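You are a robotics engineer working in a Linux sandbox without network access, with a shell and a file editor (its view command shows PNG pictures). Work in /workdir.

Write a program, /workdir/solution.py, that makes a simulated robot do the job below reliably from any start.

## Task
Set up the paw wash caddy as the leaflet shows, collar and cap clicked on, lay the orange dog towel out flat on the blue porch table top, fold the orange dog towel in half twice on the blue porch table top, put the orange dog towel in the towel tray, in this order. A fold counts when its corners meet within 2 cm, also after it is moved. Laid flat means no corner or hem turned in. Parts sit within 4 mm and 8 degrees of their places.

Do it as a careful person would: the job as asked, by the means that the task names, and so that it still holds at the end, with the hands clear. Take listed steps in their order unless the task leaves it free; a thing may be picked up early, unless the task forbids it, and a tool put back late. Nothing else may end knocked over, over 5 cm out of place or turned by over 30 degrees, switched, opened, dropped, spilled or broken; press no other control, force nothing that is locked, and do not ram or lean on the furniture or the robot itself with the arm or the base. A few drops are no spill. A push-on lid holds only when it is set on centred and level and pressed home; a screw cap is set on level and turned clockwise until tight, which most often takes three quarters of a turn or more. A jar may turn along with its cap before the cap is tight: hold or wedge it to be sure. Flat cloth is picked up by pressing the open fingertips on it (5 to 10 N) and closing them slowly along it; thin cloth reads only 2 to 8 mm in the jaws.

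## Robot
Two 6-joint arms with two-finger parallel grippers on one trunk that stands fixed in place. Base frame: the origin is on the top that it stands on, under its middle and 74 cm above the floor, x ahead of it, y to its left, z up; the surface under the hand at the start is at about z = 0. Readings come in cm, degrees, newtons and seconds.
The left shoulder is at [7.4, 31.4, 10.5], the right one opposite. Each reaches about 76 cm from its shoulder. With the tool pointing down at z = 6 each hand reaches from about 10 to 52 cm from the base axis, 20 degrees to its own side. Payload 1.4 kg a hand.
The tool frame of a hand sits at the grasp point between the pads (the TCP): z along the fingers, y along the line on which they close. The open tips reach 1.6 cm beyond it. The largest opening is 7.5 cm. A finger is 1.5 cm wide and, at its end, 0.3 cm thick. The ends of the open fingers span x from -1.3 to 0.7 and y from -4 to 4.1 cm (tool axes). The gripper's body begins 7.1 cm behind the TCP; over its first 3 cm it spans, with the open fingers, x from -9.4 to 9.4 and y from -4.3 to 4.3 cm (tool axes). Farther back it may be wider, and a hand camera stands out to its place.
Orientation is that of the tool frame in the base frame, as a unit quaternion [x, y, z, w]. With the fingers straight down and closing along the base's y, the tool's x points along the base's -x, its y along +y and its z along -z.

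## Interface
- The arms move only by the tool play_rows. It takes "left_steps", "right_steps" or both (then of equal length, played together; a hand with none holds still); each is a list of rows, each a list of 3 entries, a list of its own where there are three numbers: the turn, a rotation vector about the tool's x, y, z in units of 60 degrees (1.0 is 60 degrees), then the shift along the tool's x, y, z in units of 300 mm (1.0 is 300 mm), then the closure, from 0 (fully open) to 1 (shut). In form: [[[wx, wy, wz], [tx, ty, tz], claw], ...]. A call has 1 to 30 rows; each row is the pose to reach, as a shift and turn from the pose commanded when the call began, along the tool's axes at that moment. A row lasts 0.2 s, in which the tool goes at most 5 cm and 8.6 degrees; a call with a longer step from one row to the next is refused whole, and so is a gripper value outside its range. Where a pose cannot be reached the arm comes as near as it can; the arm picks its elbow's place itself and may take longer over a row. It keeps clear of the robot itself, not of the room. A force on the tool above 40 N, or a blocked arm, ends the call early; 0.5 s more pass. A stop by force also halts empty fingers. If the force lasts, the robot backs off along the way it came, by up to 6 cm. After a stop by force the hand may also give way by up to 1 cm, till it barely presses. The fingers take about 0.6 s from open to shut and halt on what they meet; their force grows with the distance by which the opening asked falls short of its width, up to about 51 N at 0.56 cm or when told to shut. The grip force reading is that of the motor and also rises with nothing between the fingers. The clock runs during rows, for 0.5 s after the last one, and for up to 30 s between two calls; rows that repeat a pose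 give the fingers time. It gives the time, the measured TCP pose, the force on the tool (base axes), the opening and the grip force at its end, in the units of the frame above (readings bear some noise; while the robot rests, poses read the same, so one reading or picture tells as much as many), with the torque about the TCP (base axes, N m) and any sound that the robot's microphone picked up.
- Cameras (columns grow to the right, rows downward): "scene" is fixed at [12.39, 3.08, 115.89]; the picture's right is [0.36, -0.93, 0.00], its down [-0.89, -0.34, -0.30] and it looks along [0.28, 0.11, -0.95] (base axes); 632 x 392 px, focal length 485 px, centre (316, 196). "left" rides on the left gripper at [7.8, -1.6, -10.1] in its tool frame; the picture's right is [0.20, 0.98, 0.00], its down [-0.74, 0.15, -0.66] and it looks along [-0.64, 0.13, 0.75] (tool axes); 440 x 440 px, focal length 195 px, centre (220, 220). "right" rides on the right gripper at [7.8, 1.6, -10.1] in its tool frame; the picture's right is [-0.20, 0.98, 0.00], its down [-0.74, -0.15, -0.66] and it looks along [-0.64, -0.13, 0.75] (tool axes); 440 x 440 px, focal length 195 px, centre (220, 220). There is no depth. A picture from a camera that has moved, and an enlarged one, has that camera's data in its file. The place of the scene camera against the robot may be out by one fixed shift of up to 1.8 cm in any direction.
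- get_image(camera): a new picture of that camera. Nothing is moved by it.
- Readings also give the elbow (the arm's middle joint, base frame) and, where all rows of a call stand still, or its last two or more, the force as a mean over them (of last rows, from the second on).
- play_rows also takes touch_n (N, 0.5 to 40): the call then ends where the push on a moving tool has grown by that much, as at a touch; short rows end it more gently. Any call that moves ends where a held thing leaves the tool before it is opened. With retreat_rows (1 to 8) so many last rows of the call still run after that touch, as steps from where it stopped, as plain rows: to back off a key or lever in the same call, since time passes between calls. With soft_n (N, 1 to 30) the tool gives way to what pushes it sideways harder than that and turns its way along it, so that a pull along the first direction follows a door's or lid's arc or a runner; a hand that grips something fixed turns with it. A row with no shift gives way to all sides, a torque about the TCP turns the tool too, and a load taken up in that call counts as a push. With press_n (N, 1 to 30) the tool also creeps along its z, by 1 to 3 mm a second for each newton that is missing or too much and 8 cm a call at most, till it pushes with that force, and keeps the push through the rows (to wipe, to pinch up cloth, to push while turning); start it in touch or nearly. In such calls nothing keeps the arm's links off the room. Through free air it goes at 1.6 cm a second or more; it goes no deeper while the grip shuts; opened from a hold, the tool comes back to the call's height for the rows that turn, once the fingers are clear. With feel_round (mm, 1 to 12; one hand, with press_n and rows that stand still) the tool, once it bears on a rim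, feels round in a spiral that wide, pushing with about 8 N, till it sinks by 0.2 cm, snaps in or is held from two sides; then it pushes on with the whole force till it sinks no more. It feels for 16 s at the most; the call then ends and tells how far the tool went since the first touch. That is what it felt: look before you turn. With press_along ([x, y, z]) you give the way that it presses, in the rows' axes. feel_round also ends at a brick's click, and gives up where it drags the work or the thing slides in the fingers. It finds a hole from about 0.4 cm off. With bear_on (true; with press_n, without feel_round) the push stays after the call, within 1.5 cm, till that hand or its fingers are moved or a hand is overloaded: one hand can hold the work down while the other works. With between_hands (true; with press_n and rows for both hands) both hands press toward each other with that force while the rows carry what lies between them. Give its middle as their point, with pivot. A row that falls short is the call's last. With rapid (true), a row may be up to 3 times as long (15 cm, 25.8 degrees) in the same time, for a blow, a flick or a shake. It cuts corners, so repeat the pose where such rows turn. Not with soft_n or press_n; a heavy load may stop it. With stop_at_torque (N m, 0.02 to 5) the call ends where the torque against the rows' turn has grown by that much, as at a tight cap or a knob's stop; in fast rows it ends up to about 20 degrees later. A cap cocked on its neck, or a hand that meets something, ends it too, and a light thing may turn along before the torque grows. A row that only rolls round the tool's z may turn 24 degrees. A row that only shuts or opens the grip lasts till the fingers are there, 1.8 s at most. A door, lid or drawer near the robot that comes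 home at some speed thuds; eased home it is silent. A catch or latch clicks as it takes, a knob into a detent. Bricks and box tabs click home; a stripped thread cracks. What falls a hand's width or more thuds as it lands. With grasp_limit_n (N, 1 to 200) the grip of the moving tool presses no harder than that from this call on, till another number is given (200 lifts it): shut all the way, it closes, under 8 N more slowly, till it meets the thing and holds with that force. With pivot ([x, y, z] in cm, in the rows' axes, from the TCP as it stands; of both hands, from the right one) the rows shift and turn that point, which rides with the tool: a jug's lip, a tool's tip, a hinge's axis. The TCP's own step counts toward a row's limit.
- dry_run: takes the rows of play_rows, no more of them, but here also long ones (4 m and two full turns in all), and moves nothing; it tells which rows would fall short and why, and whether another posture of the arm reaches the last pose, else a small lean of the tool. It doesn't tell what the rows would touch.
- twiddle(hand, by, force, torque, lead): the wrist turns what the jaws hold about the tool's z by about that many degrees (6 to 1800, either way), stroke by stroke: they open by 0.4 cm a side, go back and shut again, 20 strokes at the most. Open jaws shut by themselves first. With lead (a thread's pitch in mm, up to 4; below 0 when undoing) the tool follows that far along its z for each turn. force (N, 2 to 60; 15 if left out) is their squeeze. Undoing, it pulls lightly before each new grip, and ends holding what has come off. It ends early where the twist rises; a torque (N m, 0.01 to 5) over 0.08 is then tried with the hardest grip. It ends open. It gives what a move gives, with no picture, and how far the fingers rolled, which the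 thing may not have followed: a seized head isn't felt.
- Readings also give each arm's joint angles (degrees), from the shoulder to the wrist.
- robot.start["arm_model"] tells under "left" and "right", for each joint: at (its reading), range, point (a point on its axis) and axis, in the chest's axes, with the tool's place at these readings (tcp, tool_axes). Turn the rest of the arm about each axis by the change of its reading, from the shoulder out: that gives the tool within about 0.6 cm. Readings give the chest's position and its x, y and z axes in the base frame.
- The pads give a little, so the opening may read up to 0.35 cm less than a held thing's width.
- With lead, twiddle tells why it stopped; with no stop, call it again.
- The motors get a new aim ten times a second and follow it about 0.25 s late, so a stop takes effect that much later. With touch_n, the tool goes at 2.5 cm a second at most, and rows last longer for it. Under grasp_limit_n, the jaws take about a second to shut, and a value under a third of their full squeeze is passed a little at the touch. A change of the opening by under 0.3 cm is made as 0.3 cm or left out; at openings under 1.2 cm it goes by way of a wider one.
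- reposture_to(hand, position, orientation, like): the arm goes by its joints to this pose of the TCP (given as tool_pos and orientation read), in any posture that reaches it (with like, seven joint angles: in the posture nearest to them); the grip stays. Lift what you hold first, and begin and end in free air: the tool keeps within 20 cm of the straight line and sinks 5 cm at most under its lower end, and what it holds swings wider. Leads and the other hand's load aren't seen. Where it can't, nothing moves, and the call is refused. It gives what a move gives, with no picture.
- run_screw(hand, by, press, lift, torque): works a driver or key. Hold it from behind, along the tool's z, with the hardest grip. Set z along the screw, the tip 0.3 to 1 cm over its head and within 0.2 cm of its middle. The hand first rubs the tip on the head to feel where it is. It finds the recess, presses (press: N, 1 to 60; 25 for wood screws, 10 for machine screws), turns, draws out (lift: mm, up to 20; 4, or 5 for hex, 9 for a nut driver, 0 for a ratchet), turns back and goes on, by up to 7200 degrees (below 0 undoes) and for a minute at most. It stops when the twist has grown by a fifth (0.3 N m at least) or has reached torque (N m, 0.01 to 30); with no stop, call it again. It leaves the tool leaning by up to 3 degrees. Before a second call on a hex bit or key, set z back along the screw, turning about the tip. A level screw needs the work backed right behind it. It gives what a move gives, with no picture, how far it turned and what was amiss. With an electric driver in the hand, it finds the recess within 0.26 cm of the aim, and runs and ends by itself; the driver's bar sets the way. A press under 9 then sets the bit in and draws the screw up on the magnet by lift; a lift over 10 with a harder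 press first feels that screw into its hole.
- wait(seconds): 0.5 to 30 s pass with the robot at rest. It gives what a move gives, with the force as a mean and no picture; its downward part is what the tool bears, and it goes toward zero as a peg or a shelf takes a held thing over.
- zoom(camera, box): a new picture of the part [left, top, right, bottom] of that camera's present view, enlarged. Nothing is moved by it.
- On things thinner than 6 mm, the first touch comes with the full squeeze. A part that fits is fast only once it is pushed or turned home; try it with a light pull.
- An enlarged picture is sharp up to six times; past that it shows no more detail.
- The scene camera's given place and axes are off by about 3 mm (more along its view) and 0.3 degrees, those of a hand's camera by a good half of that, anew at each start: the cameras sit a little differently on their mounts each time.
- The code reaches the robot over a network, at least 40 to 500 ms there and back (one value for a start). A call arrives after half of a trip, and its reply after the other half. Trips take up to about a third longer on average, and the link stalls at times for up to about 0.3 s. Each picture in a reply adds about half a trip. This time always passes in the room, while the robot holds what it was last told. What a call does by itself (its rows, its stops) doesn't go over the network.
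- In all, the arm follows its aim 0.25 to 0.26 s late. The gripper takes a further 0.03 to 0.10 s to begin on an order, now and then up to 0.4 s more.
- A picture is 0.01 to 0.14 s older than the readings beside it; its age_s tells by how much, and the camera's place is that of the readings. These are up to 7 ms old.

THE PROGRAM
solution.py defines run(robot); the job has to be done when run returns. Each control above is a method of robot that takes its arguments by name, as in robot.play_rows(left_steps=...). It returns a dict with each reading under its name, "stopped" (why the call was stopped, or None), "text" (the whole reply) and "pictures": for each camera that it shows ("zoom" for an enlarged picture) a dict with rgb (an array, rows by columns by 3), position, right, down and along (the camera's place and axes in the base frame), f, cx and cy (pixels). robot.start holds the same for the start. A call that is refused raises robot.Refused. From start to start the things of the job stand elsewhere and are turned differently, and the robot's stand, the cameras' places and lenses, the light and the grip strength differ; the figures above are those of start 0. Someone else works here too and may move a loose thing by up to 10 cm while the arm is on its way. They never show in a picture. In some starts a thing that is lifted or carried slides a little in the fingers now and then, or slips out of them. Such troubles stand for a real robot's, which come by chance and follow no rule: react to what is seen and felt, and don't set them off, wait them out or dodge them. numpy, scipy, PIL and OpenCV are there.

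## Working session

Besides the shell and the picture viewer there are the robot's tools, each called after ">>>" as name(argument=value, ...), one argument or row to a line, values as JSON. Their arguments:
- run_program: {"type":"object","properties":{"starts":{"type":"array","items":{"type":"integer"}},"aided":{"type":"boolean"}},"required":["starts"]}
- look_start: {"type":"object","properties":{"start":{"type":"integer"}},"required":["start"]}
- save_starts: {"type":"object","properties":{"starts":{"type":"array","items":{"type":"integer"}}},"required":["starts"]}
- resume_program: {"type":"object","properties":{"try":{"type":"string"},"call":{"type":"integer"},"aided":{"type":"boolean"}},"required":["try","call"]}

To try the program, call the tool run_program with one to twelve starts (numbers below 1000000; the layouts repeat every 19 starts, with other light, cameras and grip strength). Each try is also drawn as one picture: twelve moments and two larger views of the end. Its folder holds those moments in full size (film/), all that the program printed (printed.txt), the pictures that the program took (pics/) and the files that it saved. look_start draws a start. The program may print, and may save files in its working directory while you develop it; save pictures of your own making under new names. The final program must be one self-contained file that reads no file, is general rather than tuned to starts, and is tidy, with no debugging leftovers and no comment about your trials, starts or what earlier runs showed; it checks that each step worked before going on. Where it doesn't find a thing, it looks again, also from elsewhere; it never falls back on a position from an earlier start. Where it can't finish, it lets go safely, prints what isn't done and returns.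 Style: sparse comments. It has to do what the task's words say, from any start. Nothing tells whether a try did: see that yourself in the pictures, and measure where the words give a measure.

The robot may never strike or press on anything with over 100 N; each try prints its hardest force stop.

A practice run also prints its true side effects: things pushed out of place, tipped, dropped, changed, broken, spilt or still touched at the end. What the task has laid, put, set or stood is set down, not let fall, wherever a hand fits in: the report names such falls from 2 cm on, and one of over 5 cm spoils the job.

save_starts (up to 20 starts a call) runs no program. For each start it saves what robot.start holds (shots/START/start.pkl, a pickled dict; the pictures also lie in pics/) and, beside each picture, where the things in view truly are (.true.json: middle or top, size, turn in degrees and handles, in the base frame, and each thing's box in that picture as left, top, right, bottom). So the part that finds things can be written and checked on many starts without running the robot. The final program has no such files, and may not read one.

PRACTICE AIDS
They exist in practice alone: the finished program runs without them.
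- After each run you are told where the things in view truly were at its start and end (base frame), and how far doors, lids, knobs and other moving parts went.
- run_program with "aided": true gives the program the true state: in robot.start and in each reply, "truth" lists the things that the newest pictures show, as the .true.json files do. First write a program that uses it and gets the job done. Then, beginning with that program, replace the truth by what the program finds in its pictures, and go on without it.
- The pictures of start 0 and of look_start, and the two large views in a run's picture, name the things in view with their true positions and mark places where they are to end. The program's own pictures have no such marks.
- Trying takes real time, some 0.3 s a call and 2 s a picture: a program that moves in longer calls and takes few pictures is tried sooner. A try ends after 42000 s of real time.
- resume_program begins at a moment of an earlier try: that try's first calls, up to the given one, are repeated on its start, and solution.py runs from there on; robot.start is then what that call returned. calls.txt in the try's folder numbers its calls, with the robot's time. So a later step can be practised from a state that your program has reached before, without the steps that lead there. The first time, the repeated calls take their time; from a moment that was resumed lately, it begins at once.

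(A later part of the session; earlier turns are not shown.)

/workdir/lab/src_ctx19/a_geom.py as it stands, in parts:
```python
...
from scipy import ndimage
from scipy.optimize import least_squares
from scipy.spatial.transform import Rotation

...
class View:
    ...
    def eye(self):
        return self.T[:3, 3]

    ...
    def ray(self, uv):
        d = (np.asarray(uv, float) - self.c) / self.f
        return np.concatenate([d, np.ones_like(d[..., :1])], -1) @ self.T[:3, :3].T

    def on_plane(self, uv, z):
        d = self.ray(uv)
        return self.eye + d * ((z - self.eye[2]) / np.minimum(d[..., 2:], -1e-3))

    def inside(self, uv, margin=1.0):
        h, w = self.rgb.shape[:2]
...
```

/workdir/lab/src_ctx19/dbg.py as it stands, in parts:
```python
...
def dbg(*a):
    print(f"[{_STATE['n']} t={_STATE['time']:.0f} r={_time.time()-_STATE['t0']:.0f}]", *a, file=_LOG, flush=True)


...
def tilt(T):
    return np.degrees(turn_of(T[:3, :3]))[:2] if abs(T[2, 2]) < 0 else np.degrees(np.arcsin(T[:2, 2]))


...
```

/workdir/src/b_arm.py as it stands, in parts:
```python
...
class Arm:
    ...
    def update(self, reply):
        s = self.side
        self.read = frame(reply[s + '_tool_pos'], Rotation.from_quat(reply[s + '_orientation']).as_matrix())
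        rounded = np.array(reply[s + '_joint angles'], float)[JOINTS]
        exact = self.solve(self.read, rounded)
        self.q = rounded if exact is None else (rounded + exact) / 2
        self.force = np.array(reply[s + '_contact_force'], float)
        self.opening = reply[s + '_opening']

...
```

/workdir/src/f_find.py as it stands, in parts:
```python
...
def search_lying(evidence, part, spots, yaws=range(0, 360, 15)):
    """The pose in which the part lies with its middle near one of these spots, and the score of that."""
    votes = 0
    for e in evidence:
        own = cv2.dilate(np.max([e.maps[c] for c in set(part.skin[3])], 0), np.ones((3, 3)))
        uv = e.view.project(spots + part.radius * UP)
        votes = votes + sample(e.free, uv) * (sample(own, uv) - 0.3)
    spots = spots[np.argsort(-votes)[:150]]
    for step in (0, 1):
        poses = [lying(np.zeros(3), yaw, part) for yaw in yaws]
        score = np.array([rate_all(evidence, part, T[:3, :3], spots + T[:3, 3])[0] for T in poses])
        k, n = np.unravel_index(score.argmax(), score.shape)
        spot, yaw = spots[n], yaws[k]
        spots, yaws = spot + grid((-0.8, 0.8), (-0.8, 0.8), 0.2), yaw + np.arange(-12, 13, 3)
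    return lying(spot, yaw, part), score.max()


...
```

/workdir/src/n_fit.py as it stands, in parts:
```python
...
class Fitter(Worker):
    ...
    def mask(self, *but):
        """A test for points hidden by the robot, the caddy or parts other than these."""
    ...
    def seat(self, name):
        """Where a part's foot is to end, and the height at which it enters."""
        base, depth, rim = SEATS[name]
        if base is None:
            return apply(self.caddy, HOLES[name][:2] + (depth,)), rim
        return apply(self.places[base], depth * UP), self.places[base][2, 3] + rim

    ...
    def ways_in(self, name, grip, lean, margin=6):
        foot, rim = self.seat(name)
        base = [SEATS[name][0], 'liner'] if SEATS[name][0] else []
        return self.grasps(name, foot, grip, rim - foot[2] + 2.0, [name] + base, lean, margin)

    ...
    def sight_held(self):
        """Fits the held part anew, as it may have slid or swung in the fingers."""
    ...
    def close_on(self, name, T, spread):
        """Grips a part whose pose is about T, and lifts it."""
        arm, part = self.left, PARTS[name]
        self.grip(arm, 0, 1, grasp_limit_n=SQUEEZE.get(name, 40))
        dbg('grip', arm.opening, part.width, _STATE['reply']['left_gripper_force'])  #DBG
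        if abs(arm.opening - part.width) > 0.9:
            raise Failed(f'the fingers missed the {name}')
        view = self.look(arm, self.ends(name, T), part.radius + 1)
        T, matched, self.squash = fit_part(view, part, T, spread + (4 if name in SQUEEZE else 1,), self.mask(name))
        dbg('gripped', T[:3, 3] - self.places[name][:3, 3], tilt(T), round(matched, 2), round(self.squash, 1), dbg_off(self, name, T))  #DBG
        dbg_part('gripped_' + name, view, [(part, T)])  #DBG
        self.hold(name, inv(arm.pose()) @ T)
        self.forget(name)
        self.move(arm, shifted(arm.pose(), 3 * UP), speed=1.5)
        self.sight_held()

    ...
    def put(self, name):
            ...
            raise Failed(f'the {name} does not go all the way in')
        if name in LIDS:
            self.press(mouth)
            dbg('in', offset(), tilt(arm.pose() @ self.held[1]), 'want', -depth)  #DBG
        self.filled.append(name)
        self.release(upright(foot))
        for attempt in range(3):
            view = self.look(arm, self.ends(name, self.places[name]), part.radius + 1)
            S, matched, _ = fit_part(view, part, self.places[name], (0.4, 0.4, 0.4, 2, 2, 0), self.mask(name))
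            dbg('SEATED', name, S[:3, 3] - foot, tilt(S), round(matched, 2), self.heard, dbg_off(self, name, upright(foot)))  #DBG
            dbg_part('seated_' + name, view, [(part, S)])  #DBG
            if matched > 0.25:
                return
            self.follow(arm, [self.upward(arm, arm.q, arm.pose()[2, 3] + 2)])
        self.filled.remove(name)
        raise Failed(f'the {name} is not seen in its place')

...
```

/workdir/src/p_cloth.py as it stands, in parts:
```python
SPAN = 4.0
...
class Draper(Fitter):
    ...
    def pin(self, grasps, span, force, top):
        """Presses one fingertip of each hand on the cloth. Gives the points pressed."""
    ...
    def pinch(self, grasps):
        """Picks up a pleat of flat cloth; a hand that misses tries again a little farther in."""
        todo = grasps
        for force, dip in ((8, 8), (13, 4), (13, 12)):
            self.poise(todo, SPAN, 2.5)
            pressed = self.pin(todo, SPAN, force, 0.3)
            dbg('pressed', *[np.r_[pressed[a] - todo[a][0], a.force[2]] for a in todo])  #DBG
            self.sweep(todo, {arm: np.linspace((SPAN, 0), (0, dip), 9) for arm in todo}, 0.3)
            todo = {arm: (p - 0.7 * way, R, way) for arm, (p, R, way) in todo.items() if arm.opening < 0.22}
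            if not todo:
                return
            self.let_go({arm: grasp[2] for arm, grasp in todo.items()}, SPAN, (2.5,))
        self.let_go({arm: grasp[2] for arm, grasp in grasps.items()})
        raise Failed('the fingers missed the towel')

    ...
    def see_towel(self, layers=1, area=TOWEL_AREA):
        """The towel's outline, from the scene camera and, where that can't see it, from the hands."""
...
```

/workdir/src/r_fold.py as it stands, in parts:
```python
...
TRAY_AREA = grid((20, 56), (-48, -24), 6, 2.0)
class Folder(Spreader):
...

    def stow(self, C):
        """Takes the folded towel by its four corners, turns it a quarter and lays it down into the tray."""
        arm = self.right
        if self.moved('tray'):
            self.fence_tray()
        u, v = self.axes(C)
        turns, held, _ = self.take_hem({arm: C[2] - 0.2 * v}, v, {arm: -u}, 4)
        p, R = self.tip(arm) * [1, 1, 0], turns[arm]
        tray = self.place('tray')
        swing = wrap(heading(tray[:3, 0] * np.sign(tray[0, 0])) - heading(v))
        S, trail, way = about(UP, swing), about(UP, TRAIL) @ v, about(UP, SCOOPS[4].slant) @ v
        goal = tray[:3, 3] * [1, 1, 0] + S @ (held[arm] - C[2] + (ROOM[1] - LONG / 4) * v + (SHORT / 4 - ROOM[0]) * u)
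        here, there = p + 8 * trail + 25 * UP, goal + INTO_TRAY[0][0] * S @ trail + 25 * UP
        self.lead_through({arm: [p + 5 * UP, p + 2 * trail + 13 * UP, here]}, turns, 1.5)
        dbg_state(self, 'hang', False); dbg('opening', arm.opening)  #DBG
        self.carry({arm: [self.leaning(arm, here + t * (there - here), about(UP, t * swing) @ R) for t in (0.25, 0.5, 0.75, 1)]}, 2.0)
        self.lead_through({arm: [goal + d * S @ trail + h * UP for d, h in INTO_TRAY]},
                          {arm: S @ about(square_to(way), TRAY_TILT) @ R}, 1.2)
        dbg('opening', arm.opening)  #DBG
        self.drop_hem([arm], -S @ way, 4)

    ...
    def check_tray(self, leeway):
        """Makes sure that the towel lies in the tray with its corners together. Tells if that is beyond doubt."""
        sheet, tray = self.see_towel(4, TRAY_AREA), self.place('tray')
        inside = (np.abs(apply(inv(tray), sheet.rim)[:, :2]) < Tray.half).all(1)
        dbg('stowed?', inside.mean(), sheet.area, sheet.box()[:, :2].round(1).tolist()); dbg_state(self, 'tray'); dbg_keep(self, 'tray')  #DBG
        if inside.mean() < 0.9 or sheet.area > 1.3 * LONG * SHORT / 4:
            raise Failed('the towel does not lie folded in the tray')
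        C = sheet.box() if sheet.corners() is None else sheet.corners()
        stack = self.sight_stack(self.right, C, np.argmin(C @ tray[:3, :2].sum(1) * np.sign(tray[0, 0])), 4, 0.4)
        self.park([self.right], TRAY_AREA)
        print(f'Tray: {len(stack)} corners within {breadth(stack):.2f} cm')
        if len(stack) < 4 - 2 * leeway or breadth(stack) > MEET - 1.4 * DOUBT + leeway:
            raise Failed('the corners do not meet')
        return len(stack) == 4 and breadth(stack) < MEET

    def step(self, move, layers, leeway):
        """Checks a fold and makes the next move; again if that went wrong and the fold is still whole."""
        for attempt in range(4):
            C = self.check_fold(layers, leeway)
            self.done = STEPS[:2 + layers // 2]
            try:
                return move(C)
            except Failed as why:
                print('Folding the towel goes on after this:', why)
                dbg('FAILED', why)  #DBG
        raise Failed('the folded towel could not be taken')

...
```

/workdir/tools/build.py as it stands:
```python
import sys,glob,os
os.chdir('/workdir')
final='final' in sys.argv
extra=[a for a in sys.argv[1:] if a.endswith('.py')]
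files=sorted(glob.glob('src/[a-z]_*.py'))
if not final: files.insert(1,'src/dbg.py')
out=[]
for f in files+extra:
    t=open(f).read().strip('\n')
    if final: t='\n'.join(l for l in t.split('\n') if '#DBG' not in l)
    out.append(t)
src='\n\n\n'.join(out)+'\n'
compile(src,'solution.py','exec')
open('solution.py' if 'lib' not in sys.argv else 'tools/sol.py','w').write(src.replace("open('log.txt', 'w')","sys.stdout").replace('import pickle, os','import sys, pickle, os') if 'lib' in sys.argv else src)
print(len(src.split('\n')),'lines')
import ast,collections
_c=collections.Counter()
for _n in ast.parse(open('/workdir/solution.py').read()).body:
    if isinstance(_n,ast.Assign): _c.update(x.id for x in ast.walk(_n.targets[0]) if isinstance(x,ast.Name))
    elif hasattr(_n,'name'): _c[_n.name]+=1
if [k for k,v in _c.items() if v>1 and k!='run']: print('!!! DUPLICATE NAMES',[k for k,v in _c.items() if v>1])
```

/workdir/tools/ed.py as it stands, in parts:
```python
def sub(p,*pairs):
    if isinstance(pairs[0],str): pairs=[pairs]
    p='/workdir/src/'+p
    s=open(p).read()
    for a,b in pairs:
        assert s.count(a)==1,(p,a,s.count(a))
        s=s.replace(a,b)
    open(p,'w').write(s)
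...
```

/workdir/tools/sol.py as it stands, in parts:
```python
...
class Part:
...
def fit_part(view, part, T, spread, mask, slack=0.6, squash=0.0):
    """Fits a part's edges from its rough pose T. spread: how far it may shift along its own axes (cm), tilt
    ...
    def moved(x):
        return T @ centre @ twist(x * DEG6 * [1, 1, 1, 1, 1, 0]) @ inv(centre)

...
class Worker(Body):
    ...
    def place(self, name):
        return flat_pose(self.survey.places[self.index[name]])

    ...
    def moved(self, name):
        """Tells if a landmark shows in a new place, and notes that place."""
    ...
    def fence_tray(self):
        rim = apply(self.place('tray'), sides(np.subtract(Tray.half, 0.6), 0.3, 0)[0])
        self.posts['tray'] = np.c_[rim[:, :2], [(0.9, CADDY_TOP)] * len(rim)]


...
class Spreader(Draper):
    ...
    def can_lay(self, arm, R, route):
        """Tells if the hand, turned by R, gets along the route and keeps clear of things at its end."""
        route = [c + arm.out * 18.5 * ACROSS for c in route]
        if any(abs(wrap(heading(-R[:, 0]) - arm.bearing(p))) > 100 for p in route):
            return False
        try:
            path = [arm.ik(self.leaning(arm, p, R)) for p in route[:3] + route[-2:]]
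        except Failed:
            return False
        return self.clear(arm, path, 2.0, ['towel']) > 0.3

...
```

```bash
cd /workdir && python3 - <<'E'
import sys,re; sys.path.insert(0,'tools')
from ed import *
sub('a_geom.py',("from scipy.optimize import least_squares\n",""),
("""    def on_plane(self, uv, z):
        d = self.ray(uv)
        return self.eye + d * ((z - self.eye[2]) / np.minimum(d[..., 2:], -1e-3))

""",""))
open('src/dbg.py','a').write('''

def _on_plane(self, uv, z):
    d = self.ray(uv)
    return self.eye + d * ((z - self.eye[2]) / np.minimum(d[..., 2:], -1e-3))


setattr(View, 'on_plane', _on_plane)
''')
sub('f_find.py',("    for step in (0, 1):\n        poses = [lying","    for _ in range(2):\n        poses = [lying"))
sub('b_arm.py',("_contact_force'], float)\n","_contact_force'], float)  #DBG\n"),("""        except Failed as why:
            dbg('no sync', why)  #DBG""","""        except Failed:
            dbg('no sync')  #DBG"""))
sub('n_fit.py',("T, matched, self.squash = fit_part","T, _, self.squash = fit_part"),("tilt(T), round(matched, 2), round(self.squash, 1)","tilt(T), round(self.squash, 1)"),
("        foot, rim = self.seat(name)\n        self.sight_held()","        foot, rim = self.seat(name)  #DBG\n        self.sight_held()"),
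("""            S, matched, _ = fit_part(view, part, self.places[name], (0.4, 0.4, 0.4, 2, 2, 0), self.mask(name))
""","""            S, matched, _ = fit_part(view, part, self.places[name], (0.4, 0.4, 0.4, 2, 2, 0), self.mask(name))  #DBG
"""),("            if matched > 0.25:\n                return","            if fit_part(view, part, self.places[name], (0.4, 0.4, 0.4, 2, 2, 0), self.mask(name))[1] > 0.25:\n                return"))
sub('p_cloth.py',("            pressed = self.pin(todo, SPAN, force, 0.3)\n            dbg('pressed', *[np.r_[pressed[a] - todo[a][0], a.force[2]] for a in todo])  #DBG\n","            self.pin(todo, SPAN, force, 0.3)\n"))
sub('r_fold.py',("""        arm = self.right
        if self.moved('tray'):
            self.fence_tray()
""","""        arm, tray = self.right, self.find_tray()
"""),("        tray = self.place('tray')\n        swing","        swing"),
("self.see_towel(4, TRAY_AREA), self.place('tray')","self.see_towel(4, TRAY_AREA), self.find_tray()"),
("    def stow(self, C):","""    def find_tray(self):
        if self.moved('tray'):
            self.fence_tray()
        return self.place('tray')

    def stow(self, C):"""))
E
python3 tools/build.py final && python3 tools/unused.py; python3 tools/build.py lib; sed -i 's/^w.done=\[\]/w.done=[]; w.skew=list(sol.SKEW)/; s/^w.fold_across(sheet.corners()) if False else None/w.fold_across(sheet.corners())/' /tmp/sm1.py; cd /tmp; timeout 550 python3 /tmp/sm1.py 2>&1 | grep -v "travel\|STACK\|corner \|placed" | cut -c1-160 | tail -32
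```

```text
2747 lines
undefined set() False longest 150
3014 lines
[0 t=0 r=3] folded? [[26.1, 19.4], [39.4, 19.4], [39.5, -21.5], [26.2, -21.5]] [-0.45 -0.32 -0.45 -0.34] 0.987 ledge 0.6
[0 t=0 r=4] views half_left 5
find 5 1 0.7
Fold 1: 2 corners within 0.29 cm
[0 t=0 r=6] views half_right 7
find 7 1 1.0
Fold 1: 2 corners within 1.05 cm
along [[ 26.05  19.45   0.  ]
 [ 39.64  19.29   0.  ]
 [ 39.32 -21.27   0.  ]
 [ 26.2  -21.5    0.  ]]
[0 t=0 r=7] folded? [[26.1, 21.2], [39.4, 21.2], [39.3, 0.9], [26.1, 1.2]] [-0.64 -0.33 -0.38 -0.4 ] 0.965 ledge 0.6
[0 t=0 r=9] views quarter 6
find 6 1 0.9
Fold 2: 4 corners within 1.07 cm
stow [[26.05 21.25  0.  ]
 [39.37 21.25  0.  ]
 [39.33  0.94  0.  ]
 [26.05  1.19  0.  ]]
[0 t=0 r=11] holds [3.62 2.7 ]
[0 t=0 r=11] held at [36.26  4.53 -1.27]
[0 t=0 r=11] share 1
[0 t=0 r=11] shut [ 0.49 -1.31 -1.89  1.    0.  ]
[0 t=0 r=11] grip 1.0
[0 t=0 r=11] opening 1.0
[0 t=0 r=12] opening 1.0
[0 t=0 r=12] release tilt -0.7836614694379124
[0 t=0 r=13] stowed? 1.0 262.4175 [[32.0, -26.9], [52.3, -26.9], [52.3, -40.0], [32.0, -40.0]]
[0 t=0 r=14] views tray 10
find 10 1 1.4
Tray: 4 corners within 1.02 cm
True ['setting up the caddy', 'laying the towel flat', 'the first fold', 'the second fold'] 14.697553157806396
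```

```bash
cd /workdir && cp -r src lab/src_ctx20 && python3 tools/build.py final && cp solution.py lab/final_a.py
```

```text
2747 lines
```

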